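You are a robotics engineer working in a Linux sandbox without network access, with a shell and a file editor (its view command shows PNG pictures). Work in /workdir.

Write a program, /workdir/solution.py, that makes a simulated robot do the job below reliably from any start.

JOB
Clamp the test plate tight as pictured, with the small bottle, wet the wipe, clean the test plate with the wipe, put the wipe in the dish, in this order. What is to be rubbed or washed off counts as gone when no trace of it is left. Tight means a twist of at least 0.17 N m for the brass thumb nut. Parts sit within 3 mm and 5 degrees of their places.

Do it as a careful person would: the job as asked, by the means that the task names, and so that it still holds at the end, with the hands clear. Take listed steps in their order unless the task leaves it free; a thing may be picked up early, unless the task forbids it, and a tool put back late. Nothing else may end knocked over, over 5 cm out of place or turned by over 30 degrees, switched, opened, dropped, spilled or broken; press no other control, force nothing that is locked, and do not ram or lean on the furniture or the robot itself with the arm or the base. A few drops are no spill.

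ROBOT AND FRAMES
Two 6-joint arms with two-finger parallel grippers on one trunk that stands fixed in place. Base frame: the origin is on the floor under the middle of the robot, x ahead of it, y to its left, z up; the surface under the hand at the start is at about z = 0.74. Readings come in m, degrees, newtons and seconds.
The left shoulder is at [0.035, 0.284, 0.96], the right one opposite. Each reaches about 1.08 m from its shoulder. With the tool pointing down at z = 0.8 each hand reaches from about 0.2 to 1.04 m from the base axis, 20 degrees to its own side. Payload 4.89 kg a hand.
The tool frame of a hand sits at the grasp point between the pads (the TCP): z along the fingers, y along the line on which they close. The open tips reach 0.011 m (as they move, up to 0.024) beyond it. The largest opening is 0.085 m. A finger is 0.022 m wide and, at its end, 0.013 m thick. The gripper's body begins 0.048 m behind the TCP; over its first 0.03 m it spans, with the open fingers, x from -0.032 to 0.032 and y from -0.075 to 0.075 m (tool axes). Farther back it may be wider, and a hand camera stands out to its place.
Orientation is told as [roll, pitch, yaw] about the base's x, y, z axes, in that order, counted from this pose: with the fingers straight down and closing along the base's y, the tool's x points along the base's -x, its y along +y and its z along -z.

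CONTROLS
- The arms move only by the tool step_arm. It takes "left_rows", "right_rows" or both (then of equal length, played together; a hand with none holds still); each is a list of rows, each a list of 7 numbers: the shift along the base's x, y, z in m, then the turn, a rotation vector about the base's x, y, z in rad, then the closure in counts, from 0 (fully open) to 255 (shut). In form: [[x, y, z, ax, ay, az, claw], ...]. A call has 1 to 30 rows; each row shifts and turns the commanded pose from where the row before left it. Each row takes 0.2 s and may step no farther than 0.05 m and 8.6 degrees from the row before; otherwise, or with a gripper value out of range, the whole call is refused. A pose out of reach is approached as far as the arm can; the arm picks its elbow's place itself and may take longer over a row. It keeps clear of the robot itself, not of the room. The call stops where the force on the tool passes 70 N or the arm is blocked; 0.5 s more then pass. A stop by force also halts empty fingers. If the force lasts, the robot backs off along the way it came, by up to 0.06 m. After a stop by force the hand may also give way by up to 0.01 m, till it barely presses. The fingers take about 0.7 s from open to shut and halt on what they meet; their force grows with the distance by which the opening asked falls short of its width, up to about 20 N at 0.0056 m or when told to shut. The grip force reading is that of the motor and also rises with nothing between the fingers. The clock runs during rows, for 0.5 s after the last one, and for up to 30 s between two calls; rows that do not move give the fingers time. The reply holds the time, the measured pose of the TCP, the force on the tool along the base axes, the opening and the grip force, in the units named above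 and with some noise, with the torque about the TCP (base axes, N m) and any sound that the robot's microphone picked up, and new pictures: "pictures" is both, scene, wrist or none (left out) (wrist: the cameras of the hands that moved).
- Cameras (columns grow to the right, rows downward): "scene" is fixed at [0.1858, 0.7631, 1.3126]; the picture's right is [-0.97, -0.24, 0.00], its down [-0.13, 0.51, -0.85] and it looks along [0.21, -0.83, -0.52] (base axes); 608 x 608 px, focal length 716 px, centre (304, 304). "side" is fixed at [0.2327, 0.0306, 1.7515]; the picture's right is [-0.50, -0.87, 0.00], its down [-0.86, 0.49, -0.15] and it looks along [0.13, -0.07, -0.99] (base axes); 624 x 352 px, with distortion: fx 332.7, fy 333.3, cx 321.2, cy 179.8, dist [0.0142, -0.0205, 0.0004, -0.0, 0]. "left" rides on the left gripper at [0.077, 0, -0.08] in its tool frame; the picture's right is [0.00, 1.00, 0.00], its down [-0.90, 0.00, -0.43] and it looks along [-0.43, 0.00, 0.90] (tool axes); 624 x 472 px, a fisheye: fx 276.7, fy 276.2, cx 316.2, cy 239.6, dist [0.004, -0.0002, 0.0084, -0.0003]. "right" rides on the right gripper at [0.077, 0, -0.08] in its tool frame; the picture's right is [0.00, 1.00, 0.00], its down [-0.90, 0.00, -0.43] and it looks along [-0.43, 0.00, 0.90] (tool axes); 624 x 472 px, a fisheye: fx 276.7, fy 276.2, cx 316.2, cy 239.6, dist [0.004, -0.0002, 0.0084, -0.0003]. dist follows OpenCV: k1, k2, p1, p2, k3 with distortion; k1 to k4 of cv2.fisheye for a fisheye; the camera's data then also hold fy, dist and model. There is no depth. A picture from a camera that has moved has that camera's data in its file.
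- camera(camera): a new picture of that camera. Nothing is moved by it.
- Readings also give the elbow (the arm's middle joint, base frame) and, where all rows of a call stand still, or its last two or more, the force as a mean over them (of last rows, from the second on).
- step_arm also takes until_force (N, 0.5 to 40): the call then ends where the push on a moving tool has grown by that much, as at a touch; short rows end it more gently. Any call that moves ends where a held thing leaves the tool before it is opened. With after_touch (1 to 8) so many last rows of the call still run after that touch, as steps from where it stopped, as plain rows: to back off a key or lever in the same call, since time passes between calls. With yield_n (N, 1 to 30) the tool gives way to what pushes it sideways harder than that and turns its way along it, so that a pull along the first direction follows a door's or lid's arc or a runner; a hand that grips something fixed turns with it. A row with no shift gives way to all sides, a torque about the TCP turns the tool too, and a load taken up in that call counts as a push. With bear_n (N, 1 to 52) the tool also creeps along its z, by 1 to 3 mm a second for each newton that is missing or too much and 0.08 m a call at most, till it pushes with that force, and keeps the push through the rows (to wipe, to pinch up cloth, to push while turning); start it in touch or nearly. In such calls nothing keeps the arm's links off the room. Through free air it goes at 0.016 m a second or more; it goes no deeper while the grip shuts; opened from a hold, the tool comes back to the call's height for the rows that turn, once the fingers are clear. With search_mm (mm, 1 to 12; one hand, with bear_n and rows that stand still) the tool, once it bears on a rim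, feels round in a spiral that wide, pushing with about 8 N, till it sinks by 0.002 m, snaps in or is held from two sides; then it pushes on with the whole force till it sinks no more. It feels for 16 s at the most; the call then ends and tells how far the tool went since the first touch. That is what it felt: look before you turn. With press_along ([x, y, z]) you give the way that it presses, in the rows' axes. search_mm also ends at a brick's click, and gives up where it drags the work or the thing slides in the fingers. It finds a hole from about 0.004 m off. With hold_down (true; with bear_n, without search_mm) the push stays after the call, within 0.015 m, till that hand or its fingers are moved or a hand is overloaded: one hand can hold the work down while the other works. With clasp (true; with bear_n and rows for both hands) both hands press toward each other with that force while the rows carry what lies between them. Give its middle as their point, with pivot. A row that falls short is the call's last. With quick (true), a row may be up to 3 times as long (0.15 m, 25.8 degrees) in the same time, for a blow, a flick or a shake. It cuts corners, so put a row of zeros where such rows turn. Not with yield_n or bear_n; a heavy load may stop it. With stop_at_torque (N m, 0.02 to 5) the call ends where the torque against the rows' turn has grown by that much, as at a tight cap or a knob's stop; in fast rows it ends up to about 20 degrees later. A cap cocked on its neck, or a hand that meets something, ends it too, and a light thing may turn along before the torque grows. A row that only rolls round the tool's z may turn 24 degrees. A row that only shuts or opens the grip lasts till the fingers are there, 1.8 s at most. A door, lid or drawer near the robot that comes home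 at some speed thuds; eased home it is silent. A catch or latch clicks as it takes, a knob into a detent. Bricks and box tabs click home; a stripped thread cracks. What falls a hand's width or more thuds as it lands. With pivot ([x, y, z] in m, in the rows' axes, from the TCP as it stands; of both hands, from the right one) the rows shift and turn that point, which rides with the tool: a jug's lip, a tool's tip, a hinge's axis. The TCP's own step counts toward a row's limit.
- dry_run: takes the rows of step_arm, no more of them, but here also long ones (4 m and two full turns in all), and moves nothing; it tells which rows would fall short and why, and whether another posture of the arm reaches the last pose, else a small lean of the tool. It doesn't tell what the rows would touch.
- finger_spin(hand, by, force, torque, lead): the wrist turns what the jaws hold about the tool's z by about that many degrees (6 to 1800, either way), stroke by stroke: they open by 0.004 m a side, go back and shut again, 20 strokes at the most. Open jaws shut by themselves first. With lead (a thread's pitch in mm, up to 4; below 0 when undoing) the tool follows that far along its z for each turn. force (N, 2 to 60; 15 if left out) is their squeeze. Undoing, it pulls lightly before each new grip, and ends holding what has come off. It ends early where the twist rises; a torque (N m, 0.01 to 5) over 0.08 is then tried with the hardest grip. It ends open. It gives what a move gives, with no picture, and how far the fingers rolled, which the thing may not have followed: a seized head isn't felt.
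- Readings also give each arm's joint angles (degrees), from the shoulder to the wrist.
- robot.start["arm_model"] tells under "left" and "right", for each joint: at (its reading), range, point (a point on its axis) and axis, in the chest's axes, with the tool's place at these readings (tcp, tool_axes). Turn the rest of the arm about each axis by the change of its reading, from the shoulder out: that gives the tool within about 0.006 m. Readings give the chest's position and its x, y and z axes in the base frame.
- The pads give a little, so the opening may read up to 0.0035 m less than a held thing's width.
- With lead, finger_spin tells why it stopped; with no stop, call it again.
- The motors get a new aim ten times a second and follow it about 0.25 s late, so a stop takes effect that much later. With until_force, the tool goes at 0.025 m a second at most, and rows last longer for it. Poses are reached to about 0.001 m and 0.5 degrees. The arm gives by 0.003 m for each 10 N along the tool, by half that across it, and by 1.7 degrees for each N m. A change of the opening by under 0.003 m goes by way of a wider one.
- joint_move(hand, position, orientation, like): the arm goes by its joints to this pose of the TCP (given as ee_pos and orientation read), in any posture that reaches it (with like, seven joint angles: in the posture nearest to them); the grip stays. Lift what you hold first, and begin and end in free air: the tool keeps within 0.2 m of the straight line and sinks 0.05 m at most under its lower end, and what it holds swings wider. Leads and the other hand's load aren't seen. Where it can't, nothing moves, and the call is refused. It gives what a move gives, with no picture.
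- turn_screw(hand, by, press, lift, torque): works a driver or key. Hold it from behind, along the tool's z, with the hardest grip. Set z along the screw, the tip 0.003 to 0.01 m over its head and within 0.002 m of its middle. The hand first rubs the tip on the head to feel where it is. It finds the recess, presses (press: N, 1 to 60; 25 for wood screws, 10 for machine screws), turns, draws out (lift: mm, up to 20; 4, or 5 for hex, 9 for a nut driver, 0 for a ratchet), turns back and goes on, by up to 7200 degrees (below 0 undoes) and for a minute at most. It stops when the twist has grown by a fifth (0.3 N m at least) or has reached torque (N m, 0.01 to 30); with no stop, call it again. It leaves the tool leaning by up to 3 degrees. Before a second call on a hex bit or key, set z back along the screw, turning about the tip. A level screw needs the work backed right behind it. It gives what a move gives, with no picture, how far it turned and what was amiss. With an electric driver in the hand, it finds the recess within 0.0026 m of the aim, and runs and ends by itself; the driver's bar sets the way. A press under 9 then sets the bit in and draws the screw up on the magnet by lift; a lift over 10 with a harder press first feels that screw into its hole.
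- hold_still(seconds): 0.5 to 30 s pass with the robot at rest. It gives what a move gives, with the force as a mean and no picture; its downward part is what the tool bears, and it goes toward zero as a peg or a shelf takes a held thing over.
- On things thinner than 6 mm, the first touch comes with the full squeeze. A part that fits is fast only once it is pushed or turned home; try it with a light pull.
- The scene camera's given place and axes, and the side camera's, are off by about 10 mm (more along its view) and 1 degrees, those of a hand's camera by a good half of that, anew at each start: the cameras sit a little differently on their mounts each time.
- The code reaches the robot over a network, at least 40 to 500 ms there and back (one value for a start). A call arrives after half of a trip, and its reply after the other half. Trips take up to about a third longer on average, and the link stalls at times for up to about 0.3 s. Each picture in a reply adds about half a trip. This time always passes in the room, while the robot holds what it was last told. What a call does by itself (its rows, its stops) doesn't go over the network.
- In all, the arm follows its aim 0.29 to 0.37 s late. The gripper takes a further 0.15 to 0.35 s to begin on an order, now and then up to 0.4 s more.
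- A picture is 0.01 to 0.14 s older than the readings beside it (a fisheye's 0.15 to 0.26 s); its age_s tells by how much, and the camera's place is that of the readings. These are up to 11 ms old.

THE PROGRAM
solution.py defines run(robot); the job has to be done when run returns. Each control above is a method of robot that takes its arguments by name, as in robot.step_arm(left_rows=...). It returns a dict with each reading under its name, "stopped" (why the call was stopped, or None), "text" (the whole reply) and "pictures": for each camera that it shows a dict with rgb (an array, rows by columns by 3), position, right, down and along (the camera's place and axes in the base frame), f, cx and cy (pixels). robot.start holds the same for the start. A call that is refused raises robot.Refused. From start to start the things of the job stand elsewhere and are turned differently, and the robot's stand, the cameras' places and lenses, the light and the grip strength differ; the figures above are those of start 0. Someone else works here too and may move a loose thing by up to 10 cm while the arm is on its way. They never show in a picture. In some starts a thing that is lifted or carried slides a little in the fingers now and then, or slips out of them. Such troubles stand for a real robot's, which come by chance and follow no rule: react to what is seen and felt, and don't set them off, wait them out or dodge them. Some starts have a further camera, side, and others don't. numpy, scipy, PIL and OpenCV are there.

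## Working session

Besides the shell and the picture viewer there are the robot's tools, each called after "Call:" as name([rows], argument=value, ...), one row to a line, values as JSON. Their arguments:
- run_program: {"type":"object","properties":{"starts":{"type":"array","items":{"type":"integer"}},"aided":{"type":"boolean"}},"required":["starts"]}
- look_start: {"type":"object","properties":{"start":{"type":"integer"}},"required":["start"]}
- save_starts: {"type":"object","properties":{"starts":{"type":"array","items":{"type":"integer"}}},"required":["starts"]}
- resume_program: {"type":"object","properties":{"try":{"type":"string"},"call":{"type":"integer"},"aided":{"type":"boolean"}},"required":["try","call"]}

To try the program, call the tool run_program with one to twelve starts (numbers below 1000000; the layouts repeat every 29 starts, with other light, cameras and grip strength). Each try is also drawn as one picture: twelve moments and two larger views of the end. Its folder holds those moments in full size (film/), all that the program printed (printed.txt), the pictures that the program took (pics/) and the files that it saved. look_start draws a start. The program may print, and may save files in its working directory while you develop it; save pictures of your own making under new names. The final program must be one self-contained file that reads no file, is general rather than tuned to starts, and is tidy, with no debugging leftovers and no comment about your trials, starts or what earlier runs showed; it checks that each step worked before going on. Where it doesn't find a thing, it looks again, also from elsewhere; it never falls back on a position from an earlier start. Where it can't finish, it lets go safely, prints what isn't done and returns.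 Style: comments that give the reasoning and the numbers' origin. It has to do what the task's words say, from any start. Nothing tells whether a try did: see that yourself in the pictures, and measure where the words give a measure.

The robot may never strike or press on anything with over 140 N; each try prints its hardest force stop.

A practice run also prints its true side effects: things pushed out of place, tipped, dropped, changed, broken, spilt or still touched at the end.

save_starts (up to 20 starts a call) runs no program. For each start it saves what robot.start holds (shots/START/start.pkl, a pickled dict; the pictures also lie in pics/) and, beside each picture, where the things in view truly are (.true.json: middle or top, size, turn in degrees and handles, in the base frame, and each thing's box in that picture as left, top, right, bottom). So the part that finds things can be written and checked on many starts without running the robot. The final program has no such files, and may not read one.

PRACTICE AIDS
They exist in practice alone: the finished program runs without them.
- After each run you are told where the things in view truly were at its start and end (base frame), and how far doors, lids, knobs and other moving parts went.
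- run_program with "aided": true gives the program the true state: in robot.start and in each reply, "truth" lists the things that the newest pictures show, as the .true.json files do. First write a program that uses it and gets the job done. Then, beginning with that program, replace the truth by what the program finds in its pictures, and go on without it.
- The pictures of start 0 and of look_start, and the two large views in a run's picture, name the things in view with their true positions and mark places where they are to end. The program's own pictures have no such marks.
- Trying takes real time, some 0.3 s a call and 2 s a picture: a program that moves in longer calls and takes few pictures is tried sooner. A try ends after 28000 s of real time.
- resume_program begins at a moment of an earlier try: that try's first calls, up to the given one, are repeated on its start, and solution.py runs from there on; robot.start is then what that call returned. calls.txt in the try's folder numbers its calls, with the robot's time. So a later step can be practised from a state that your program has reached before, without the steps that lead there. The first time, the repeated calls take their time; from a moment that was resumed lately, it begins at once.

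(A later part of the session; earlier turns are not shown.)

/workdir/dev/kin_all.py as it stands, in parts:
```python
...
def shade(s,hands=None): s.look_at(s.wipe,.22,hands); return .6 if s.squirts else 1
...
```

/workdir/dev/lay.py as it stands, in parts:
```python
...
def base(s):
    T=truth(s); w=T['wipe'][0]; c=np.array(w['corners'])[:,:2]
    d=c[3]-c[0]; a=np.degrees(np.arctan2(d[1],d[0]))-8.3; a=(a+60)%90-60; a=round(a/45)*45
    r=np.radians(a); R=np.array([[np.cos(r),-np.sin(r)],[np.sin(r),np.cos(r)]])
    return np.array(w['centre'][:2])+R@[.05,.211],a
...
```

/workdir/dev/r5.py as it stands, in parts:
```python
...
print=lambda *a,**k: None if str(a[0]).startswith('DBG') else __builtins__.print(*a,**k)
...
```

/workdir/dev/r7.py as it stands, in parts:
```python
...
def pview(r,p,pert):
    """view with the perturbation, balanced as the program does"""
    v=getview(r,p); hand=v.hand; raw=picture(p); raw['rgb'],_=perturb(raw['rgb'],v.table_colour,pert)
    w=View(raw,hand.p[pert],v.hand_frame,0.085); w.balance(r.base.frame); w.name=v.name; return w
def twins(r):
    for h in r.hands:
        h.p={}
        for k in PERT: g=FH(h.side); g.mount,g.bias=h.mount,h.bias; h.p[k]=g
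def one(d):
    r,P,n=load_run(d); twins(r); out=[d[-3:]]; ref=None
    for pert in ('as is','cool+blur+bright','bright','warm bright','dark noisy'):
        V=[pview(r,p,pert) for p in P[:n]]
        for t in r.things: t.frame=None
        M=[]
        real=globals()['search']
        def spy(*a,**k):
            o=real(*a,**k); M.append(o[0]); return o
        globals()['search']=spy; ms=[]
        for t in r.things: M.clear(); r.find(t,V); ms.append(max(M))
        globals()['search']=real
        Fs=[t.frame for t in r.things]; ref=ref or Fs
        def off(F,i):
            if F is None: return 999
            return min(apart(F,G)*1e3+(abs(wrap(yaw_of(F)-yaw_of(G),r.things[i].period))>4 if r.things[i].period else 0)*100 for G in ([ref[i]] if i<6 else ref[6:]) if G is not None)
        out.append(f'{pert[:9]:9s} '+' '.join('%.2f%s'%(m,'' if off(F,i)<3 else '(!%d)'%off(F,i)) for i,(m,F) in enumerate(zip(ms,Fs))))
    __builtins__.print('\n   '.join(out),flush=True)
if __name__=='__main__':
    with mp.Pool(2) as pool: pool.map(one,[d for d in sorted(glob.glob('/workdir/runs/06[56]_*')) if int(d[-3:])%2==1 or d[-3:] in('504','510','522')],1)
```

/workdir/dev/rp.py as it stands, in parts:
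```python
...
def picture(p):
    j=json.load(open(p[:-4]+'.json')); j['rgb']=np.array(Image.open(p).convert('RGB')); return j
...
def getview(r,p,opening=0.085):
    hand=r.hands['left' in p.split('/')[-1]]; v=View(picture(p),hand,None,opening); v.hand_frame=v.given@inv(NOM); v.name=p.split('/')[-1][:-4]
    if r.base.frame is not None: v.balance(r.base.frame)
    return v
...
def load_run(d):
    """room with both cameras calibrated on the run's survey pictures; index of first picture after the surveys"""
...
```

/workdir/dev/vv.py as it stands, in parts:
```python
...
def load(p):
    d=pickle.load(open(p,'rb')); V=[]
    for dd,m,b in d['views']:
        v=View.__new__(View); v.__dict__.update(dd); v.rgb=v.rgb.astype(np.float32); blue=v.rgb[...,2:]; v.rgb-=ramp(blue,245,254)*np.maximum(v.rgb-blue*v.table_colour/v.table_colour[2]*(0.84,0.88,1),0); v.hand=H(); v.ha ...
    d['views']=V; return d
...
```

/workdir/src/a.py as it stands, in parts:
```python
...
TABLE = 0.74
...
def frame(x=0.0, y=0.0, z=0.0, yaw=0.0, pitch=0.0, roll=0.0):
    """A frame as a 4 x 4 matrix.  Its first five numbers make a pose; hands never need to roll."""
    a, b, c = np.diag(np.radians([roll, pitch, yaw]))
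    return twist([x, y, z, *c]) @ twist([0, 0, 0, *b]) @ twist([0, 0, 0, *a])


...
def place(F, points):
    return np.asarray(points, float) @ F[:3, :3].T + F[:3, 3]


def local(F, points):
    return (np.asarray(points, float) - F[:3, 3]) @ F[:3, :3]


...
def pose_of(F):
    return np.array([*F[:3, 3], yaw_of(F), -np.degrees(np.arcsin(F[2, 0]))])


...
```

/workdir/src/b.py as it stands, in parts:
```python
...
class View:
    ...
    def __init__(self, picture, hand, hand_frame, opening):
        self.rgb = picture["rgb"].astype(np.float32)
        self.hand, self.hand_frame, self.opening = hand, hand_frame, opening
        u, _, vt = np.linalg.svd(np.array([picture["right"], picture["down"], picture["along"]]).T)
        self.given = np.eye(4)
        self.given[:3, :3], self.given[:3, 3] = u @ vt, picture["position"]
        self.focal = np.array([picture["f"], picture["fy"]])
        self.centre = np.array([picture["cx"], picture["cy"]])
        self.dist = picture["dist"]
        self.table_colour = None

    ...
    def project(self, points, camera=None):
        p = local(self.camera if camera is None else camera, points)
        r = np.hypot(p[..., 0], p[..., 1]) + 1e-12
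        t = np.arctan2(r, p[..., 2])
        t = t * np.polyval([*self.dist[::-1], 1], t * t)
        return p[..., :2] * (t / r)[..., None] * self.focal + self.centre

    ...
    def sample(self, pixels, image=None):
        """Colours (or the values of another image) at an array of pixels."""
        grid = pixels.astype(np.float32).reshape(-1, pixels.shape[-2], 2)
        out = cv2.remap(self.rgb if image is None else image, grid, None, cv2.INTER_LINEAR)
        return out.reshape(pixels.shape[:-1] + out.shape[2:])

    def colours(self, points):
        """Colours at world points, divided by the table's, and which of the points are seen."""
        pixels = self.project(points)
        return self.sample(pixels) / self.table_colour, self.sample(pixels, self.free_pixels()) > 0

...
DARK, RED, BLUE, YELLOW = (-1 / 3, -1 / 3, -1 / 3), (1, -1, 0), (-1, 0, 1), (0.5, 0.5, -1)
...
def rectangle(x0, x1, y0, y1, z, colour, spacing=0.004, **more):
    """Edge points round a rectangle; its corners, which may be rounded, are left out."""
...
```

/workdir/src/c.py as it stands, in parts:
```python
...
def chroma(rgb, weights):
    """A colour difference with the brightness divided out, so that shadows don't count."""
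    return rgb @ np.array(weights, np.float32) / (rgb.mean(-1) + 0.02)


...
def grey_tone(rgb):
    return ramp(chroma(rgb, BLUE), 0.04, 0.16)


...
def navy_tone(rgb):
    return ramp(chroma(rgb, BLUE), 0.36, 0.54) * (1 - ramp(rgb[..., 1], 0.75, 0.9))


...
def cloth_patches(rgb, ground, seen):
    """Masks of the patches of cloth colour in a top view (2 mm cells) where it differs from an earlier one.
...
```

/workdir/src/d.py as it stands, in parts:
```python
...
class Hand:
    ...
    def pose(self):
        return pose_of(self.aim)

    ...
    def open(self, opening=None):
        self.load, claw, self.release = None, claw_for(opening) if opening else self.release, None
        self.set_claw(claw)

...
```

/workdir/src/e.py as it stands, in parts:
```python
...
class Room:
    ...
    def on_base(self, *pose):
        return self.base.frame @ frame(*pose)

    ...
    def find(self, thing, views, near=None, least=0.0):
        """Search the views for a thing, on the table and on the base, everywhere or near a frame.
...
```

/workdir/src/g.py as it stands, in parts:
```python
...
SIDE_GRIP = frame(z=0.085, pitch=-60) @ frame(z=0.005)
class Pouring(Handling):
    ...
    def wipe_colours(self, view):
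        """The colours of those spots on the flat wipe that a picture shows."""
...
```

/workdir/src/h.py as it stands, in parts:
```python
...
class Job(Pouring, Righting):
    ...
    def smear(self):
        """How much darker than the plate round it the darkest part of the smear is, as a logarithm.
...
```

View /workdir/pics/m.png

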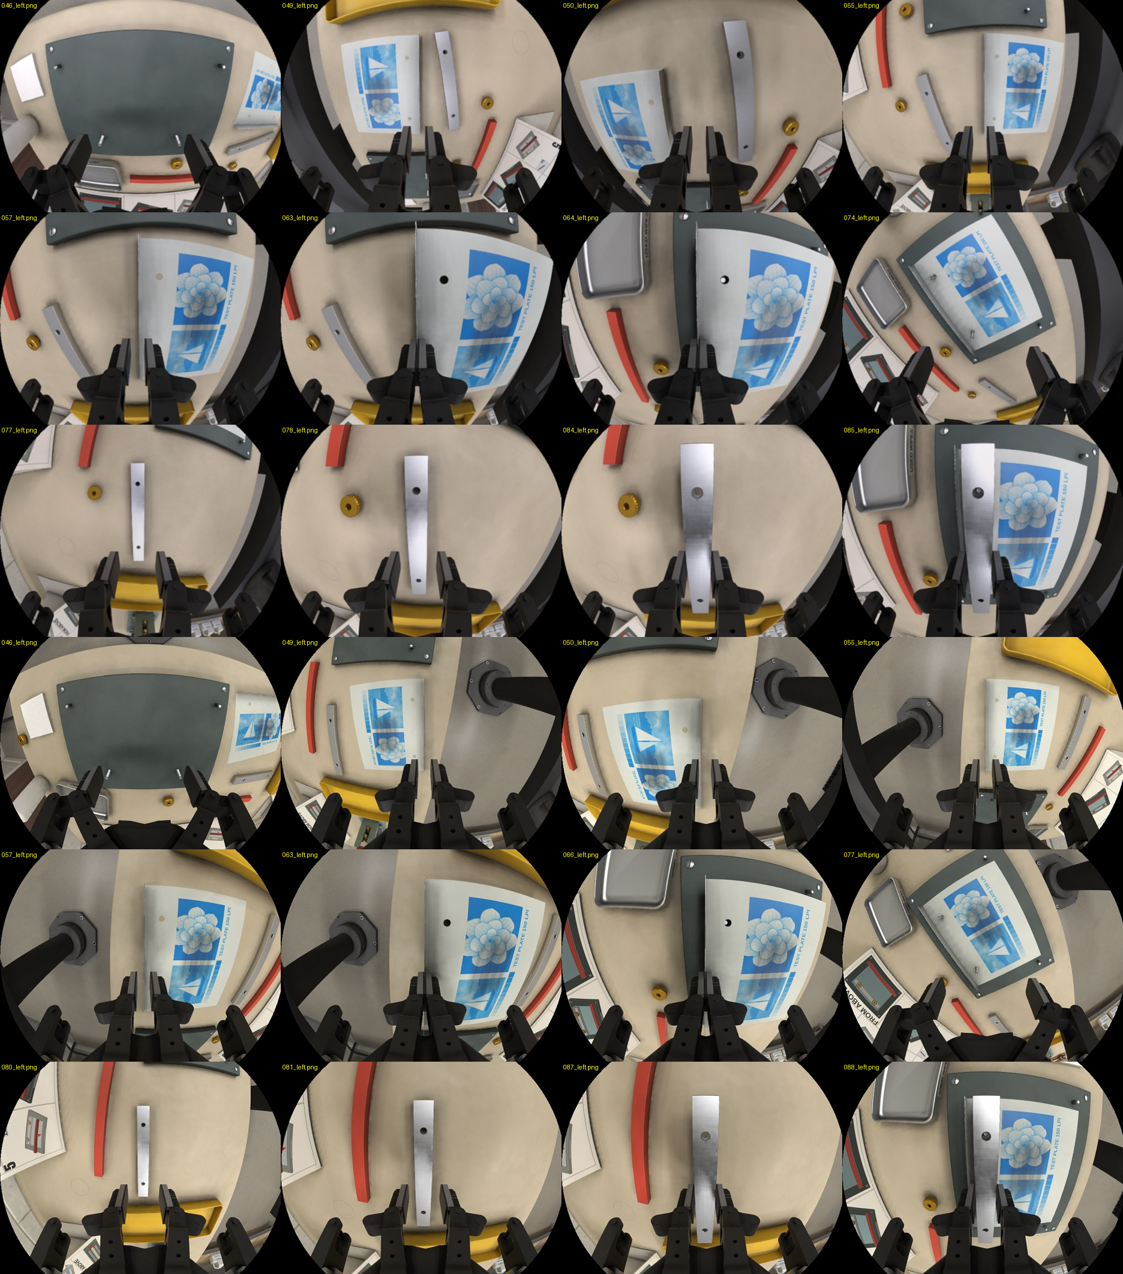

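```bash
cd /workdir; cat > dev/r8.py <<'E'
exec(open('/workdir/dev/r7.py').read().split("def one")[0])
PS=('as is','cool+blur+bright','bright','warm bright','dark noisy')
def one(d):
    r,P,n=load_run(d); twins(r); V=[getview(r,p) for p in P[:n]]
    for t in (r.bottle,r.dish,r.wipe): r.find(t,V)
    for pert in PS:
        for p in P[2:n:3]: pview(r,p,pert)
    x,y=np.mgrid[-0.11:0.32:0.002,-0.29:0.25:0.002]; spots=place(r.base.frame,np.stack([x,y,0*x+0.018],-1))
    grounds={}; shade={k:[] for k in PS}; smear={k:[] for k in PS}; miss={k:[] for k in PS}; cap={k:[] for k in PS}; cover={k:[] for k in PS}; patch={}; tail=False
    for p in P[n+20:]:
        j=json.load(open(p[:-4]+'.json')); G=np.eye(4); G[:3,:3]=np.array([j['right'],j['down'],j['along']]).T; G[:3,3]=j['position']; Hf=G@inv(NOM); z=Hf[2,3]-TABLE; level=Hf[2,2]>.999
        c=place(Hf,[-0.03,0,0])[:2]; key=tuple(np.round(Hf[:3,3]*50))
        near=[k for k in grounds if k[0]==p[-8:] and np.linalg.norm(np.array(k[1:])-Hf[:3,3])<.003]
        if level and abs(z-.22)<.002 and np.hypot(*(c-r.wipe.frame[:2,3]))<.01 and not grounds:
            for k in PS:
                v=pview(r,p,k); r.hand=v.hand; shade[k].append(np.percentile(r.wipe_colours(v).mean(1),25))
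        elif level and (near or (shade['as is'] and len(grounds)<2 and min(abs(z-h) for h in (.33,.27,.38,.32))<.002)):
            if not near:
                g={}
                for k in PS:
                    g[k]=pview(r,p,k).colours(spots)[0]; g[k][np.all(abs(local(r.wipe.frame,spots)[...,:2])<0.052,-1)]=1
                grounds[(p[-8:],*Hf[:3,3])]=g; continue
            g=grounds[near[0]]; ref=None
            for k in PS:
                rgb,seen=pview(r,p,k).colours(spots); ps=cloth_patches(rgb,g[k],seen)
                if not ps: miss[k].append('none'); continue
                q=max(ps,key=lambda q:q.sum()) if ref is None else min(ps,key=lambda q:np.linalg.norm(spots[q].mean(0)-ref)-1e-4*q.sum())
                ref=spots[q].mean(0) if ref is None else ref; patch[k]=spots[q]
                e=~ndimage.binary_dilation(q,iterations=12); g[k][e]=rgb[e]
                miss[k].append('%d/%d'%(np.linalg.norm(spots[q].mean(0)-ref)*1e3,q.sum()*.04))
        elif level and patch and abs(z-.1566)<.002 and np.hypot(*(c-r.on_base(0,-.01)[:2,3]))<.005:
            for k in PS:
                v=pview(r,p,k); r.patch=patch.get(k,patch['as is']); r.look_down=lambda *a: v; smear[k].append(r.smear())
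    __builtins__.print(d[-3:]+''.join(f'\n  {k[:9]:9s} wet {shade[k][-1]/shade[k][0] if shade[k] else -1:.2f} smear {np.round(smear[k],2)} patch {" ".join(miss[k])}' for k in PS),flush=True)
if __name__=='__main__':
    for d in [d for d in sorted(glob.glob('/workdir/runs/06[56]_*')) if d[-3:]!='521' and (not A or d[-3:] in A)]:
        try: one(d)
        except Exception as e: __builtins__.print(d,repr(e))
E
timeout 570 python3 dev/r8.py > /tmp/r8.txt 2>&1; cat /tmp/r8.txt; cat /tmp/r7.txt
```

```text
500
  as is     wet 0.67 smear [0.04 0.04] patch 0/38 0/36 0/34
  cool+blur wet 0.75 smear [0.02 0.02] patch 1/35 6/31 1/33
  bright    wet 0.76 smear [0.02 0.02] patch 0/35 6/31 2/32
  warm brig wet 0.71 smear [0.04 0.04] patch 0/39 1/36 0/35
  dark nois wet 0.67 smear [0.04 0.04] patch 0/39 0/37 0/35
501
  as is     wet 0.63 smear [0.04 0.04] patch 0/33 0/33 0/33 0/32 0/52
  cool+blur wet 0.75 smear [0.02 0.02] patch 0/34 0/33 1/33 0/32 2/50
  bright    wet 0.77 smear [0.02 0.02] patch 0/34 0/33 0/33 0/32 2/50
  warm brig wet 0.70 smear [0.04 0.04] patch 0/34 1/35 0/34 0/33 2/50
  dark nois wet 0.63 smear [0.04 0.04] patch 0/34 0/34 0/33 0/33 2/60
502
  as is     wet 0.94 smear [0.03 0.03] patch 0/34 0/34 0/32 0/37
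  cool+blur wet 0.94 smear [0.02 0.02] patch 4/28 2/30 1/30 1/37
  bright    wet 0.98 smear [0.02 0.02] patch 5/25 4/28 3/25 1/35
  warm brig wet 0.94 smear [0.03 0.03] patch 1/32 0/34 0/32 0/35
  dark nois wet 0.91 smear [0.03 0.03] patch 0/34 0/33 0/33 1/43
503
  as is     wet 0.79 smear [0.05 0.05] patch 0/61 0/60 0/58 0/58 0/70
  cool+blur wet 0.93 smear [0.03 0.03] patch 0/61 0/60 0/59 0/58 1/69
  bright    wet 0.93 smear [0.04 0.04] patch 0/62 0/60 0/59 0/58 2/67
  warm brig wet 0.87 smear [0.05 0.05] patch 0/62 0/61 0/59 0/58 3/66
  dark nois wet 0.79 smear [0.04 0.05] patch 0/61 0/60 0/58 0/57 none
504
  as is     wet 0.66 smear [0.03 0.03] patch 0/36 0/36 0/37 0/41
  cool+blur wet 0.82 smear [0.02 0.02] patch 2/30 5/32 5/32 2/39
  bright    wet 0.78 smear [0.02 0.02] patch 1/36 4/35 5/35 2/39
  warm brig wet 0.71 smear [0.03 0.02] patch 1/36 3/35 4/36 1/41
  dark nois wet 0.67 smear [0.03 0.03] patch 0/37 0/37 0/38 0/45
505
  as is     wet 0.65 smear [0.04 0.04] patch 0/36 0/37 0/34 0/49
  cool+blur wet 0.80 smear [0.02 0.02] patch 1/35 4/34 1/33 6/42
  bright    wet 0.80 smear [0.02 0.02] patch 2/34 7/32 2/31 7/41
  warm brig wet 0.75 smear [0.04 0.04] patch 1/36 4/36 1/35 0/47
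  dark nois wet 0.64 smear [0.04 0.04] patch 1/38 0/38 0/35 3/55
506
  as is     wet 1.00 smear [0.03 0.03] patch 0/35 0/34 0/35 0/34 0/46
  cool+blur wet 1.00 smear [0.02 0.02] patch 0/35 0/34 0/34 0/34 0/46
  bright    wet 1.00 smear [0.02 0.02] patch 0/35 2/32 1/30 1/30 0/46
  warm brig wet 1.00 smear [0.03 0.03] patch 0/36 0/34 1/35 0/34 0/46
  dark nois wet 1.00 smear [0.03 0.03] patch 0/35 0/34 0/35 0/34 0/47
507
  as is     wet 0.76 smear [0.02 0.03] patch 0/57 0/50 0/50 0/49 0/49
  cool+blur wet 0.92 smear [0.01 0.02] patch 0/55 0/50 1/49 1/48 0/49
  bright    wet 0.92 smear [0.01 0.02] patch 0/55 0/50 0/49 0/47 0/50
  warm brig wet 0.85 smear [0.02 0.03] patch 0/56 0/50 0/50 0/48 0/50
  dark nois wet 0.76 smear [0.03 0.03] patch 0/57 0/50 0/51 0/50 0/54
508
  as is     wet 0.76 smear [0.04 0.03] patch 0/37 0/34 0/33 0/33 0/42
  cool+blur wet 0.86 smear [0.03 0.03] patch 2/33 2/31 2/31 2/30 0/44
  bright    wet 0.86 smear [0.03 0.04] patch 0/36 1/36 1/34 1/35 0/41
  warm brig wet 0.82 smear [0.04 0.03] patch 0/38 0/35 1/35 2/36 0/43
  dark nois wet 0.76 smear [0.04 0.04] patch 0/38 1/36 2/36 3/37 6/53
509
  as is     wet 0.70 smear [0.03 0.03] patch 0/35 0/34 0/33 0/33 0/49
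  cool+blur wet 0.83 smear [0.02 0.02] patch 1/34 0/34 0/34 0/34 2/49
  bright    wet 0.85 smear [0.02 0.02] patch 1/34 0/33 0/33 0/33 2/47
  warm brig wet 0.77 smear [0.03 0.03] patch 0/35 0/34 0/34 1/35 0/48
  dark nois wet 0.69 smear [0.03 0.03] patch 0/35 0/34 0/34 0/34 1/55
510
  as is     wet 0.67 smear [0.03 0.04] patch 0/33 0/33 0/31 0/33 0/40
  cool+blur wet 0.83 smear [0.02 0.03] patch 2/28 1/32 1/30 0/32 0/40
  bright    wet 0.81 smear [0.02 0.03] patch 1/29 2/33 0/30 3/29 0/41
  warm brig wet 0.76 smear [0.03 0.04] patch 0/34 0/34 0/32 1/34 0/41
  dark nois wet 0.67 smear [0.03 0.03] patch 0/35 0/34 0/32 0/33 3/43
511
  as is     wet 0.78 smear [0.04 0.04] patch 0/33 0/50
  cool+blur wet 0.91 smear [0.02 0.02] patch 7/10 0/51
  bright    wet 0.90 smear [0.02 0.02] patch 6/13 0/52
  warm brig wet 0.85 smear [0.04 0.04] patch 4/28 0/52
  dark nois wet 0.78 smear [0.04 0.04] patch 3/37 3/58
512
  as is     wet 1.00 smear [0.03 0.03] patch 0/34 0/34 0/35 0/53
  cool+blur wet 1.00 smear [0.02 0.02] patch 0/35 0/35 0/35 2/52
  bright    wet 1.00 smear [0.03 0.03] patch 0/34 1/34 0/35 0/52
  warm brig wet 1.00 smear [0.03 0.03] patch 0/35 0/35 0/36 1/52
  dark nois wet 1.00 smear [0.03 0.03] patch 0/34 0/34 0/36 1/55
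513
  as is     wet 0.89 smear [0.04 0.03] patch 0/35 0/35 0/34 0/42
  cool+blur wet 1.00 smear [0.02 0.02] patch 1/32 1/34 0/35 0/41
  bright    wet 1.00 smear [0.02 0.03] patch 1/32 1/30 1/33 0/41
  warm brig wet 0.94 smear [0.04 0.03] patch 0/36 0/36 1/36 0/41
  dark nois wet 0.89 smear [0.04 0.04] patch 0/36 0/36 0/35 4/48
514
  as is     wet 0.81 smear [0.08] patch 0/35 0/33
  cool+blur wet 1.00 smear [0.05] patch 1/34 1/32
  bright    wet 1.00 smear [0.05] patch 0/34 0/33
  warm brig wet 0.93 smear [0.08] patch 0/35 0/34
  dark nois wet 0.81 smear [0.08] patch 0/36 0/34
515
  as is     wet 0.80 smear [0.04 0.04] patch 0/61 0/55 0/56 0/56 0/57
  cool+blur wet 0.79 smear [0.02 0.02] patch 2/58 0/54 3/53 2/53 7/56
  bright    wet 0.81 smear [0.02 0.02] patch 2/57 0/54 2/52 2/53 4/50
  warm brig wet 0.81 smear [0.04 0.04] patch 3/59 0/55 3/54 2/54 2/58
  dark nois wet 0.79 smear [0.04 0.04] patch 0/62 1/57 0/57 0/57 0/60
516
  as is     wet 0.64 smear [0.03 0.04] patch 0/36 0/38
  cool+blur wet 0.86 smear [0.02 0.02] patch 0/36 4/39
  bright    wet 0.85 smear [0.02 0.02] patch 1/37 2/36
  warm brig wet 0.79 smear [0.03 0.03] patch 1/38 0/38
  dark nois wet 0.65 smear [0.03 0.03] patch 0/37 2/42
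517
  as is     wet 0.77 smear [0.04] patch 0/38 0/34 0/34 0/35
  cool+blur wet 0.90 smear [0.03] patch 2/32 1/32 5/29 1/37
  bright    wet 0.90 smear [0.03] patch 2/31 2/32 5/28 3/39
  warm brig wet 0.84 smear [0.04] patch 31/8 7/27 11/22 0/37
  dark nois wet 0.77 smear [0.04] patch 0/38 1/37 0/35 0/40
518
  as is     wet 0.85 smear [0.07 0.06] patch 0/31 0/29 0/28 0/28 0/33
  cool+blur wet 1.00 smear [0.02 0.01] patch 4/22 8/16 5/17 7/16 1/32
  bright    wet 0.99 smear [0.06 0.05] patch 2/26 2/23 5/22 3/22 2/22
  warm brig wet 0.95 smear [0.07 0.06] patch 299/24 9/19 11/19 12/21 0/32
  dark nois wet 0.85 smear [0.07 0.07] patch 0/32 0/30 0/29 0/29 1/39
501
   as is     0.41 0.79 0.81 0.83 0.90 0.86 0.89 0.85
   cool+blur 0.43 0.75 0.66 0.77 0.73 0.82 0.89 0.83
   bright    0.40 0.79 0.63 0.81 0.76 0.86 0.89 0.85
   warm brig 0.36 0.76 0.78 0.78 0.82 0.81 0.87 0.83
   dark nois 0.38 0.80 0.78 0.77 0.78 0.86 0.86 0.82
503
   as is     0.64 0.78 0.82 0.80 0.87 0.84 0.90 0.87
   cool+blur 0.65 0.80 0.76 0.68 0.75 0.81 0.91 0.84
   bright    0.58 0.78 0.79 0.73 0.77 0.80 0.89 0.83
   warm brig 0.60 0.78 0.81 0.75 0.74 0.80 0.89 0.84
   dark nois 0.53 0.75 0.79 0.74 0.87 0.83 0.87 0.84
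505
   as is     0.49 0.82 0.82 0.86 0.89 0.69 0.94 0.89
   cool+blur 0.49 0.74 0.62 0.77 0.95 0.59 0.93 0.87
   bright    0.46 0.80 0.62 0.84 0.94 0.68 0.94 0.88
   warm brig 0.40 0.76 0.77 0.73 0.86 0.57 0.93 0.87
   dark nois 0.45 0.79 0.80 0.76 0.91 0.73 0.92 0.87
504
   as is     0.47 0.69 0.16 0.80 0.85 0.78 0.91 0.89
   cool+blur 0.46 0.67 0.00(!999) 0.69 0.90 0.74 0.90 0.89
   bright    0.40 0.69 0.15 0.67 0.87 0.76 0.89 0.87
   warm brig 0.39 0.69 0.16 0.67 0.83 0.75 0.89 0.87
   dark nois 0.40 0.68 0.21 0.73 0.86 0.80 0.89 0.88
```

```bash
cd /workdir; cat > dev/r9.py <<'E'
exec(open('/workdir/dev/r7.py').read().split("def one")[0])
rows=[]
for d in [d for d in sorted(glob.glob('/workdir/runs/06[56]_*')) if d[-3:]!='521' and (not A or d[-3:] in A)]:
    r,P,n=load_run(d); V=[getview(r,p) for p in P[:n]]
    for t in (r.bottle,r.dish,r.wipe): r.find(t,V)
    row=[]; txt=[]
    for p in P[n+20:]:
        j=json.load(open(p[:-4]+'.json')); G=np.eye(4); G[:3,:3]=np.array([j['right'],j['down'],j['along']]).T; G[:3,3]=j['position']; Hf=G@inv(NOM); z=Hf[2,3]-TABLE
        c=place(Hf,[-0.03,0,0])[:2]
        if Hf[2,2]>.999 and (min(abs(z-h) for h in (.22,.27,.32,.12+.0121,.035+.0121))<.003) and np.hypot(*(c-r.wipe.frame[:2,3]))<.035:
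            v=getview(r,p); raw=picture(p)['rgb'].astype(np.float32); u,w=np.mgrid[-.05:.05:.0008,-.05:.05:.0008]
            px=v.project(place(r.wipe.frame,np.stack([u,w,0*u+.004],-1))); im=np.ascontiguousarray(v.sample(px,raw).astype(np.uint8)); r.hand=v.hand
            try: s=np.percentile(r.wipe_colours(v).mean(1),25)
            except Trouble: s=0
            cv2.putText(im,f'{v.name[:5]} {z:.2f}',(1,10),0,.38,(255,0,0)); cv2.putText(im,f'{s:.2f} t{v.table_colour.mean():.0f} {d[-3:]}',(1,120),0,.38,(255,0,0)); row.append(im)
    row=(row+[0*row[0]]*7)[:7]; rows.append(np.hstack(row))
if len(rows)%2: rows.append(0*rows[0])
Image.fromarray(np.hstack([np.vstack(rows[:len(rows)//2]),np.vstack(rows[len(rows)//2:])])).save('/workdir/pics/m.png')
E
timeout 570 python3 dev/r9.py; grep -c "plan bottle" runs/05[3-9]*/dbg.txt runs/06*/dbg.txt | grep -v ":0" | awk -F: '{print $2}' | sort | uniq -c;  grep -c "DBG cover" runs/0[4-6]*/dbg.txt | grep -v ":[01]$"
```

```text
     24 1
      1 11
     13 2
      2 3
runs/041_start1/dbg.txt:2
runs/041_start2/dbg.txt:6
runs/051_start16/dbg.txt:10
runs/060_start88/dbg.txt:9
```

View /workdir/pics/m.png

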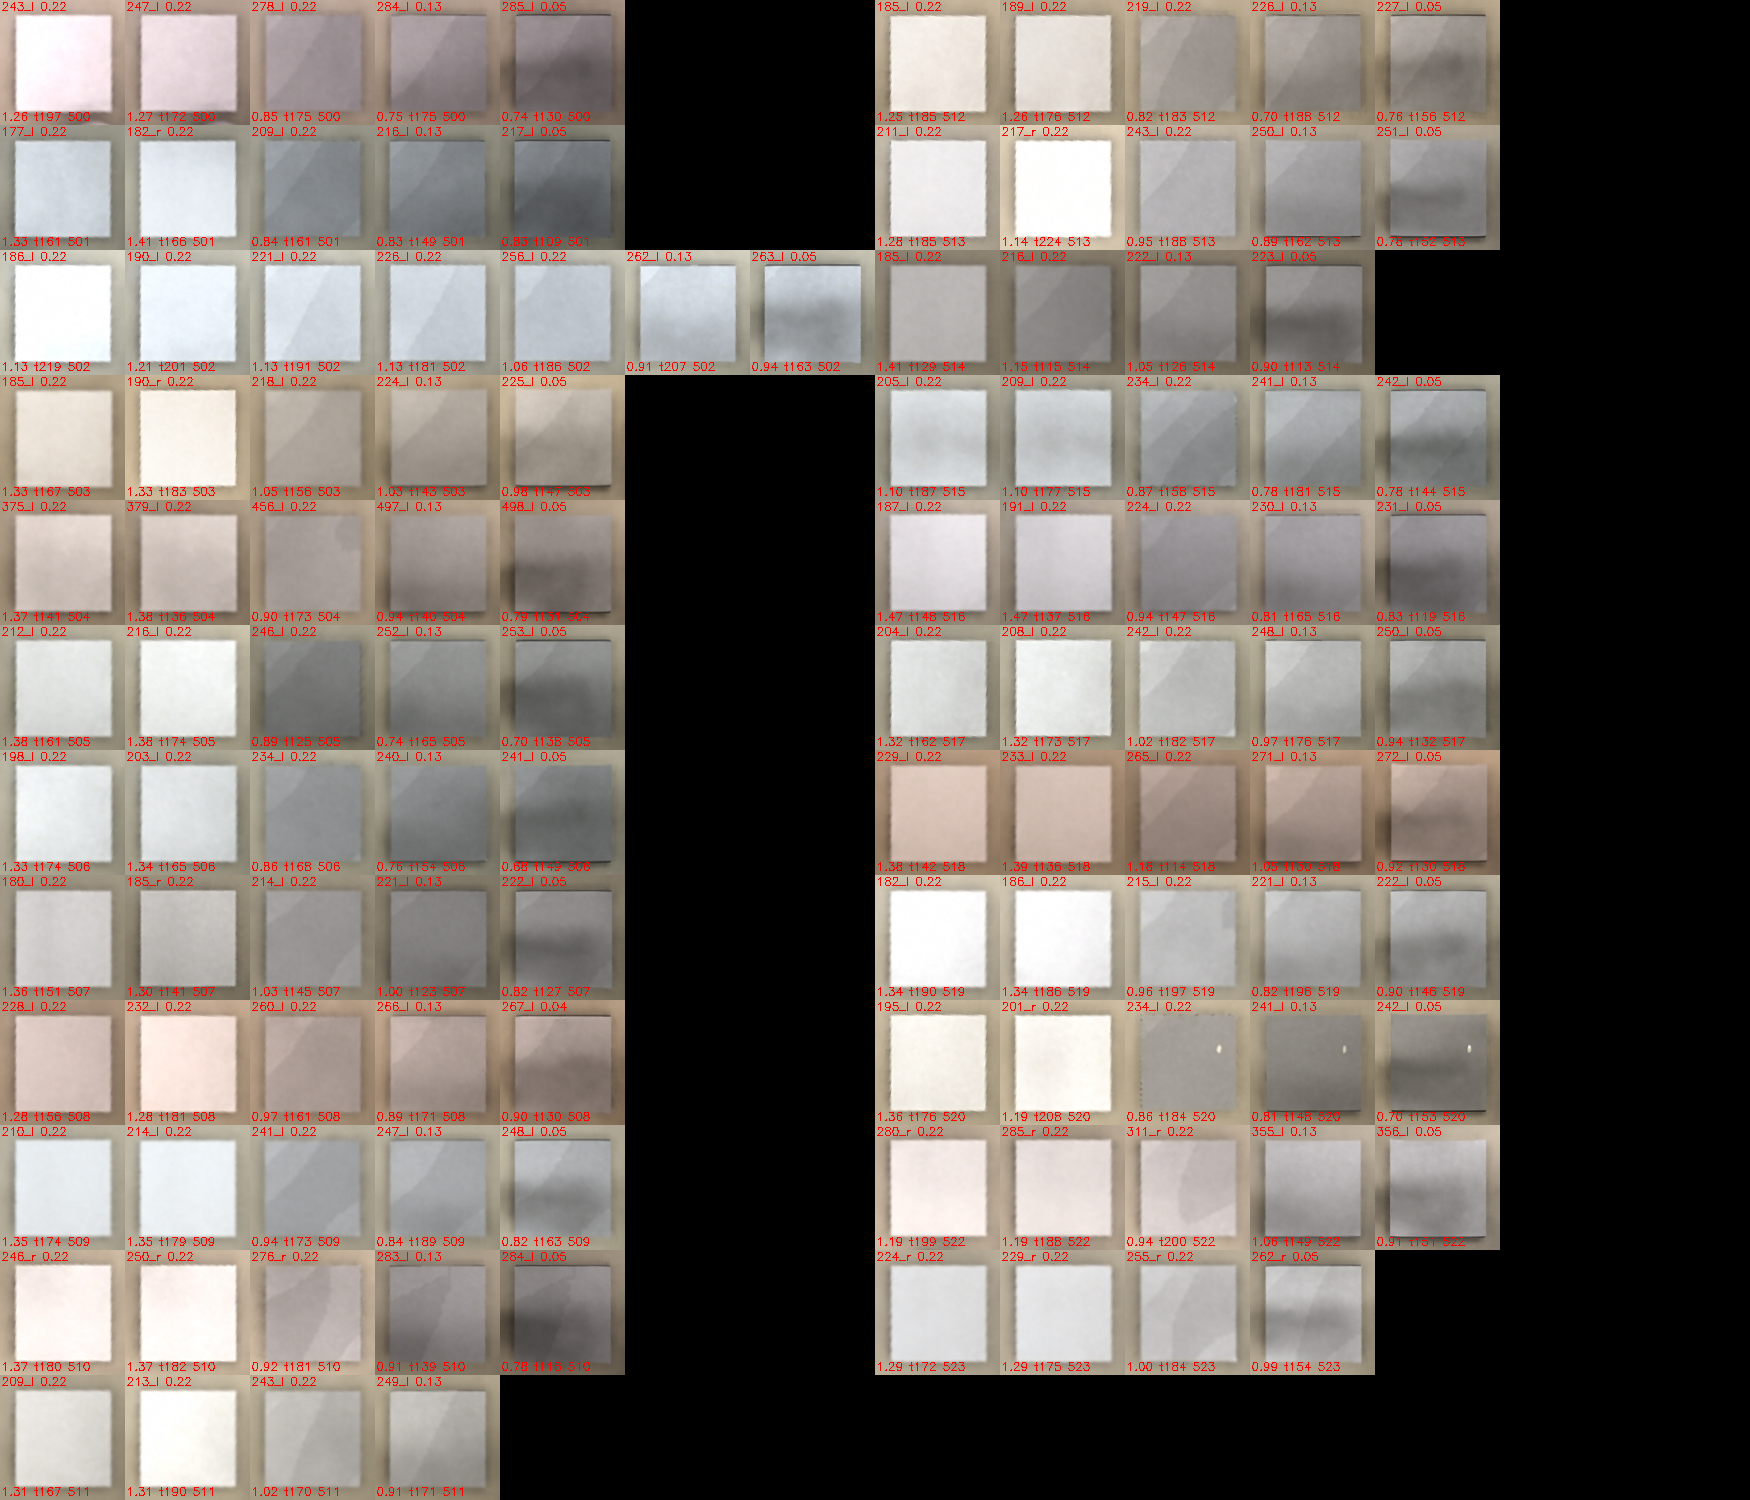

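```bash
cd /workdir; grep -n "SIDE_GRIP =" -B3 -A2 src/g.py; cat > dev/r10.py <<'E'
exec(open('/workdir/dev/r7.py').read().split("def one")[0])
PS=('as is','cool+blur+bright','bright','warm bright','dark noisy')
for d in [d for d in sorted(glob.glob('/workdir/runs/06[56]_*')) if d[-3:]!='521' and (not A or d[-3:] in A)]:
    r,P,n=load_run(d); twins(r); V=[getview(r,p) for p in P[:n]]
    for t in (r.bottle,r.dish,r.wipe): r.find(t,V)
    for pert in PS:
        for p in P[2:n:3]: pview(r,p,pert)
    prev=True; out=d[-3:]
    for i,p in enumerate(P):
        if i<n: continue
        j=json.load(open(p[:-4]+'.json')); G=np.eye(4); G[:3,:3]=np.array([j['right'],j['down'],j['along']]).T; G[:3,3]=j['position']; Hf=G@inv(NOM)
        level=abs(Hf[2,2]-SIDE_GRIP[2,2])>.02
        if not level:
            res=[]
            for k in PS:
                pview(r,P[i-1],k); v=pview(r,p,k); r.hand=h=v.hand; h.frame=Hf; h.pose=pose_of(Hf)
                if prev:
                    B=Hf@inv(frame(z=.08))@inv(SIDE_GRIP); s,hh=np.meshgrid(np.arange(-0.027,0.028,0.002),np.arange(0.135,0.144,0.002))
                    navy=navy_tone(v.colours(place(frame(*B[:3,3],h.pose[3]),np.stack([0*s,s,hh],-1)))[0])
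                    res.append('%.2f/%.2f'%(navy[abs(s)<0.011].mean(),min(navy[s>0.021].mean(),navy[s<-0.021].mean())))
                else:
                    h.load=r.bottle; h.hold=inv(SIDE_GRIP); v.opening=.049; c=r.wipe_colours(v); h.load=None
                    res.append('%.2f(%.2f)'%(np.mean(grey_tone(c)>.3),np.percentile(grey_tone(c),15))+('t%d'%v.table_colour.mean() if k=='as is' else ''))
            out+=('\n  cap ' if prev else ' | cover ')+' '.join(res)
        prev=level
    __builtins__.print(out,flush=True)
E
timeout 570 python3 dev/r10.py; tail -n +25 /tmp/r7.txt
```

```text
5-NOZZLE = 0.153
6-# Round the body from the side, the fingers 30 degrees below level.  The hand can then turn the
7-# bottle over by pitching alone, and the camera under it passes 33 mm over the table.
8:SIDE_GRIP = frame(z=0.085, pitch=-60) @ frame(z=0.005)
9-
10-
500
  cap 0.91/0.00 0.89/0.00 0.83/0.00 0.82/0.00 0.81/0.00
  cap 0.72/0.00 0.71/0.00 0.64/0.00 0.49/0.00 0.63/0.00 | cover 1.00(1.00)t207 1.00(1.00) 1.00(1.00) 1.00(1.00) 0.99(0.54)
501
  cap 1.00/0.00 1.00/0.00 1.00/0.00 1.00/0.00 0.95/0.00 | cover 1.00(1.00)t177 1.00(1.00) 1.00(1.00) 1.00(1.00) 1.00(0.67)
502
  cap 1.00/0.00 1.00/0.00 1.00/0.00 1.00/0.00 0.97/0.00 | cover 1.00(0.79)t200 1.00(1.00) 1.00(1.00) 1.00(1.00) 0.97(0.46)
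  cap 1.00/0.00 1.00/0.00 1.00/0.00 1.00/0.00 0.98/0.00 | cover 1.00(0.96)t204 1.00(1.00) 1.00(1.00) 1.00(1.00) 1.00(0.56)
503
  cap 0.93/0.00 0.91/0.00 0.87/0.00 0.87/0.00 0.86/0.00 | cover 1.00(1.00)t174 1.00(1.00) 1.00(1.00) 1.00(1.00) 1.00(1.00)
504
  cap 0.96/0.00 0.95/0.00 0.92/0.00 0.92/0.00 0.91/0.00 | cover 1.00(1.00)t178 1.00(1.00) 1.00(1.00) 1.00(1.00) 1.00(1.00)
  cap 0.99/0.00 1.00/0.00 0.97/0.00 0.97/0.00 0.85/0.00
  cap 1.00/0.00 1.00/0.00 0.96/0.00 0.97/0.00 0.83/0.00
505
  cap 1.00/0.00 1.00/0.00 1.00/0.00 0.99/0.00 0.93/0.00
  cap 1.00/0.00 1.00/0.00 1.00/0.00 1.00/0.00 0.98/0.00 | cover 1.00(1.00)t140 1.00(1.00) 1.00(1.00) 1.00(1.00) 1.00(0.88)
506
  cap 0.62/0.00 0.63/0.00 0.62/0.00 0.60/0.00 0.64/0.00 | cover 1.00(1.00)t176 1.00(1.00) 1.00(1.00) 1.00(1.00) 1.00(0.71)
507
  cap 1.00/0.00 1.00/0.00 1.00/0.00 1.00/0.00 1.00/0.00 | cover 1.00(1.00)t156 1.00(1.00) 1.00(1.00) 1.00(1.00) 1.00(1.00)
508
  cap 1.00/0.00 0.99/0.00 0.99/0.00 0.97/0.00 0.93/0.00 | cover 1.00(1.00)t207 1.00(1.00) 1.00(1.00) 1.00(1.00) 1.00(1.00)
509
  cap 0.94/0.00 0.94/0.00 0.94/0.00 0.90/0.00 0.89/0.00
  cap 1.00/0.00 1.00/0.00 1.00/0.00 1.00/0.00 0.98/0.00 | cover 1.00(1.00)t175 1.00(1.00) 1.00(1.00) 1.00(1.00) 1.00(0.88)
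510
  cap 0.99/0.00 0.99/0.00 0.97/0.00 0.97/0.00 0.89/0.00 | cover 1.00(1.00)t192 1.00(1.00) 1.00(1.00) 1.00(1.00) 1.00(0.96)
511
  cap 1.00/0.00 1.00/0.00 1.00/0.00 1.00/0.00 0.96/0.00 | cover 1.00(1.00)t198 1.00(1.00) 1.00(1.00) 1.00(1.00) 1.00(1.00)
512
  cap 1.00/0.00 1.00/0.00 1.00/0.00 1.00/0.00 0.99/0.00 | cover 1.00(1.00)t151 1.00(1.00) 1.00(1.00) 1.00(1.00) 1.00(0.83)
513
  cap 1.00/0.00 1.00/0.00 1.00/0.00 0.99/0.00 0.95/0.00 | cover 1.00(1.00)t222 1.00(1.00) 1.00(1.00) 1.00(1.00) 1.00(0.81)
514
  cap 1.00/0.00 1.00/0.00 1.00/0.00 1.00/0.00 0.98/0.00 | cover 1.00(1.00)t124 1.00(1.00) 1.00(1.00) 1.00(1.00) 1.00(1.00)
515
  cap 1.00/0.00 1.00/0.00 1.00/0.00 0.98/0.00 0.82/0.00 | cover 1.00(1.00)t161 1.00(1.00) 1.00(1.00) 0.94(1.00) 0.95(0.74)
516
  cap 1.00/0.00 1.00/0.00 1.00/0.00 0.99/0.00 0.82/0.00 | cover 1.00(1.00)t154 1.00(1.00) 1.00(1.00) 1.00(1.00) 1.00(0.80)
517
  cap 1.00/0.00 1.00/0.00 1.00/0.00 0.99/0.00 0.96/0.00
  cap 1.00/0.00 1.00/0.00 0.99/0.00 0.97/0.00 0.97/0.00 | cover 1.00(1.00)t188 1.00(1.00) 1.00(1.00) 1.00(1.00) 1.00(1.00)
518
  cap 1.00/0.00 1.00/0.00 0.94/0.00 0.99/0.00 0.98/0.00
  cap 0.93/0.00 0.92/0.00 0.85/0.00 0.89/0.00 0.89/0.00 | cover 1.00(1.00)t115 1.00(1.00) 1.00(1.00) 1.00(1.00) 1.00(0.94)
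519
  cap 0.90/0.00 0.88/0.00 0.89/0.00 0.80/0.00 0.74/0.00 | cover 1.00(1.00)t209 1.00(1.00) 1.00(1.00) 1.00(1.00) 0.99(0.64)
520
  cap 0.97/0.00 0.97/0.00 0.89/0.00 0.86/0.00 0.90/0.00 | cover 1.00(1.00)t197 1.00(1.00) 1.00(1.00) 1.00(1.00) 1.00(1.00)
522
  cap 0.99/0.00 0.98/0.00 0.98/0.00 0.98/0.00 0.86/0.00 | cover 1.00(1.00)t209 1.00(1.00) 1.00(1.00) 1.00(1.00) 1.00(1.00)
  cap 1.00/0.00 1.00/0.00 1.00/0.00 1.00/0.00 0.99/0.00
  cap 1.00/0.00 1.00/0.00 1.00/0.00 1.00/0.00 0.96/0.00
523
  cap 1.00/0.00 1.00/0.00 1.00/0.00 1.00/0.00 1.00/0.00
  cap 0.80/0.00 0.81/0.00 0.80/0.00 0.80/0.00 0.80/0.00 | cover 1.00(1.00)t203 1.00(1.00) 1.00(1.00) 1.00(1.00) 1.00(1.00)
507
   as is     0.57 0.81 0.82 0.87 0.87 0.85 0.94 0.83
   cool+blur 0.61 0.79 0.63 0.82 0.93 0.79 0.93 0.82
   bright    0.47 0.80 0.69 0.81 0.91 0.86 0.93 0.83
   warm brig 0.42 0.79 0.76 0.67 0.86 0.84 0.92 0.82
   dark nois 0.52 0.82 0.78 0.79 0.88 0.85 0.91 0.82
509
   as is     0.64 0.86 0.74 0.78 0.89 0.77 0.90 0.89
   cool+blur 0.63 0.77 0.61 0.67 0.73 0.69 0.91 0.85
   bright    0.57 0.85 0.59 0.76 0.90 0.78 0.90 0.85
   warm brig 0.51 0.79 0.71 0.66 0.88 0.74 0.88 0.84
   dark nois 0.57 0.80 0.72 0.70 0.90 0.81 0.88 0.85
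510
   as is     0.37 0.80 0.28 0.88 0.88 0.84 0.90 0.85
   cool+blur 0.37 0.77 0.23 0.83 0.96 0.79 0.87 0.82
   bright    0.35 0.77 0.19 0.81 0.92 0.81 0.88 0.84
   warm brig 0.35 0.76 0.22 0.78 0.88 0.78 0.87 0.83
   dark nois 0.36 0.77 0.32 0.80 0.89 0.87 0.88 0.82
511
   as is     0.65 0.71 0.81 0.85 0.89 0.76 0.91 0.88
   cool+blur 0.66 0.60 0.69 0.76 0.93 0.73 0.89 0.84
   bright    0.64 0.68 0.69 0.84 0.92 0.75 0.89 0.87
   warm brig 0.61 0.65 0.77 0.74 0.83 0.72 0.88 0.85
   dark nois 0.55 0.69 0.78 0.77 0.89 0.79 0.82 0.82
513
   as is     0.69 0.89 0.76 0.85 0.85 0.77 0.88 0.84
   cool+blur 0.73 0.78 0.69 0.81 0.91 0.70 0.89 0.85
   bright    0.69 0.87 0.67 0.85 0.86 0.76 0.88 0.85
   warm brig 0.64 0.79 0.76 0.75 0.83 0.71 0.88 0.84
   dark nois 0.58 0.80 0.72 0.69 0.84 0.75 0.87 0.83
515
   as is     0.49 0.90 0.78 0.85 0.87 0.80 0.90 0.87
   cool+blur 0.47 0.88 0.67 0.75 0.92 0.75 0.88 0.85
   bright    0.40 0.90 0.65 0.83 0.93 0.80 0.89 0.86
   warm brig 0.28 0.88 0.76 0.62 0.83 0.75 0.88 0.84
   dark nois 0.38 0.88 0.74 0.72 0.89 0.80 0.85 0.84
517
   as is     0.64 0.80 0.82 0.76 0.85 0.79 0.91 0.90
   cool+blur 0.64 0.76 0.65 0.65 0.92 0.77 0.89 0.88
   bright    0.61 0.78 0.63 0.73 0.87 0.76 0.90 0.88
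   warm brig 0.55 0.77 0.77 0.63 0.79 0.70 0.87 0.86
   dark nois 0.56 0.79 0.79 0.72 0.86 0.79 0.88 0.87
519
   as is     0.52 0.72 0.81 0.83 0.88 0.80 0.91 0.83
   cool+blur 0.52 0.64 0.63 0.69 0.96 0.76 0.87 0.79
   bright    0.52 0.70 0.60 0.84 0.95 0.80 0.91 0.82
   warm brig 0.41 0.64 0.76 0.78 0.84 0.75 0.89 0.80
   dark nois 0.43 0.72 0.76 0.69 0.81 0.83 0.86 0.79
```

```bash
cd /workdir; cat > dev/r11.py <<'E'
exec(open('/workdir/dev/r7.py').read().split("def one")[0])
ims=[]
for d in [d for d in sorted(glob.glob('/workdir/runs/06[56]_*')) if d[-3:] in A]:
    r,P,n=load_run(d); prev=True
    for i,p in enumerate(P):
        if i<n: continue
        j=json.load(open(p[:-4]+'.json')); G=np.eye(4); G[:3,:3]=np.array([j['right'],j['down'],j['along']]).T; G[:3,3]=j['position']; Hf=G@inv(NOM)
        level=abs(Hf[2,2]-SIDE_GRIP[2,2])>.02
        if not level and prev:
            v=getview(r,p); B=Hf@inv(frame(z=.08))@inv(SIDE_GRIP); hh,s=np.mgrid[0.19:0.10:-0.0004,-0.04:0.04:0.0004]
            rgb=v.colours(place(frame(*B[:3,3],pose_of(Hf)[3]),np.stack([0*s,s,hh],-1)))[0]; nv=navy_tone(rgb)
            im=np.vstack([(rgb*v.table_colour).clip(0,255),np.dstack([nv*255]*3)]).astype(np.uint8)
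            for o in (0,len(hh)): cv2.rectangle(im,(int(.029/.0004),o+int(.047/.0004)),(int(.051/.0004),o+int(.055/.0004)),(255,0,0),1)
            cv2.putText(im,d[-3:],(1,12),0,.5,(255,0,0)); ims.append(im)
            m=(abs(s)<.011)&(hh>.135)&(hh<.143); print(d[-3:],np.percentile(chroma(rgb,BLUE)[m],[10,50,90]).round(2),np.percentile(rgb[...,1][m],[10,50,90]).round(2))
        prev=level
Image.fromarray(np.hstack(ims)).save('/workdir/pics/m.png')
E
timeout 570 python3 dev/r11.py 500 506 519 523 503
```

```text
500 [0.55 0.62 0.69] [0.2  0.22 0.26]
500 [0.39 0.52 0.55] [0.18 0.2  0.25]
503 [0.6  0.67 0.76] [0.29 0.32 0.37]
506 [0.21 0.63 0.74] [0.22 0.24 0.3 ]
519 [0.49 0.58 0.68] [0.25 0.27 0.31]
523 [0.6  0.73 0.78] [0.22 0.24 0.25]
523 [0.5  0.7  0.76] [0.31 0.35 0.38]
```

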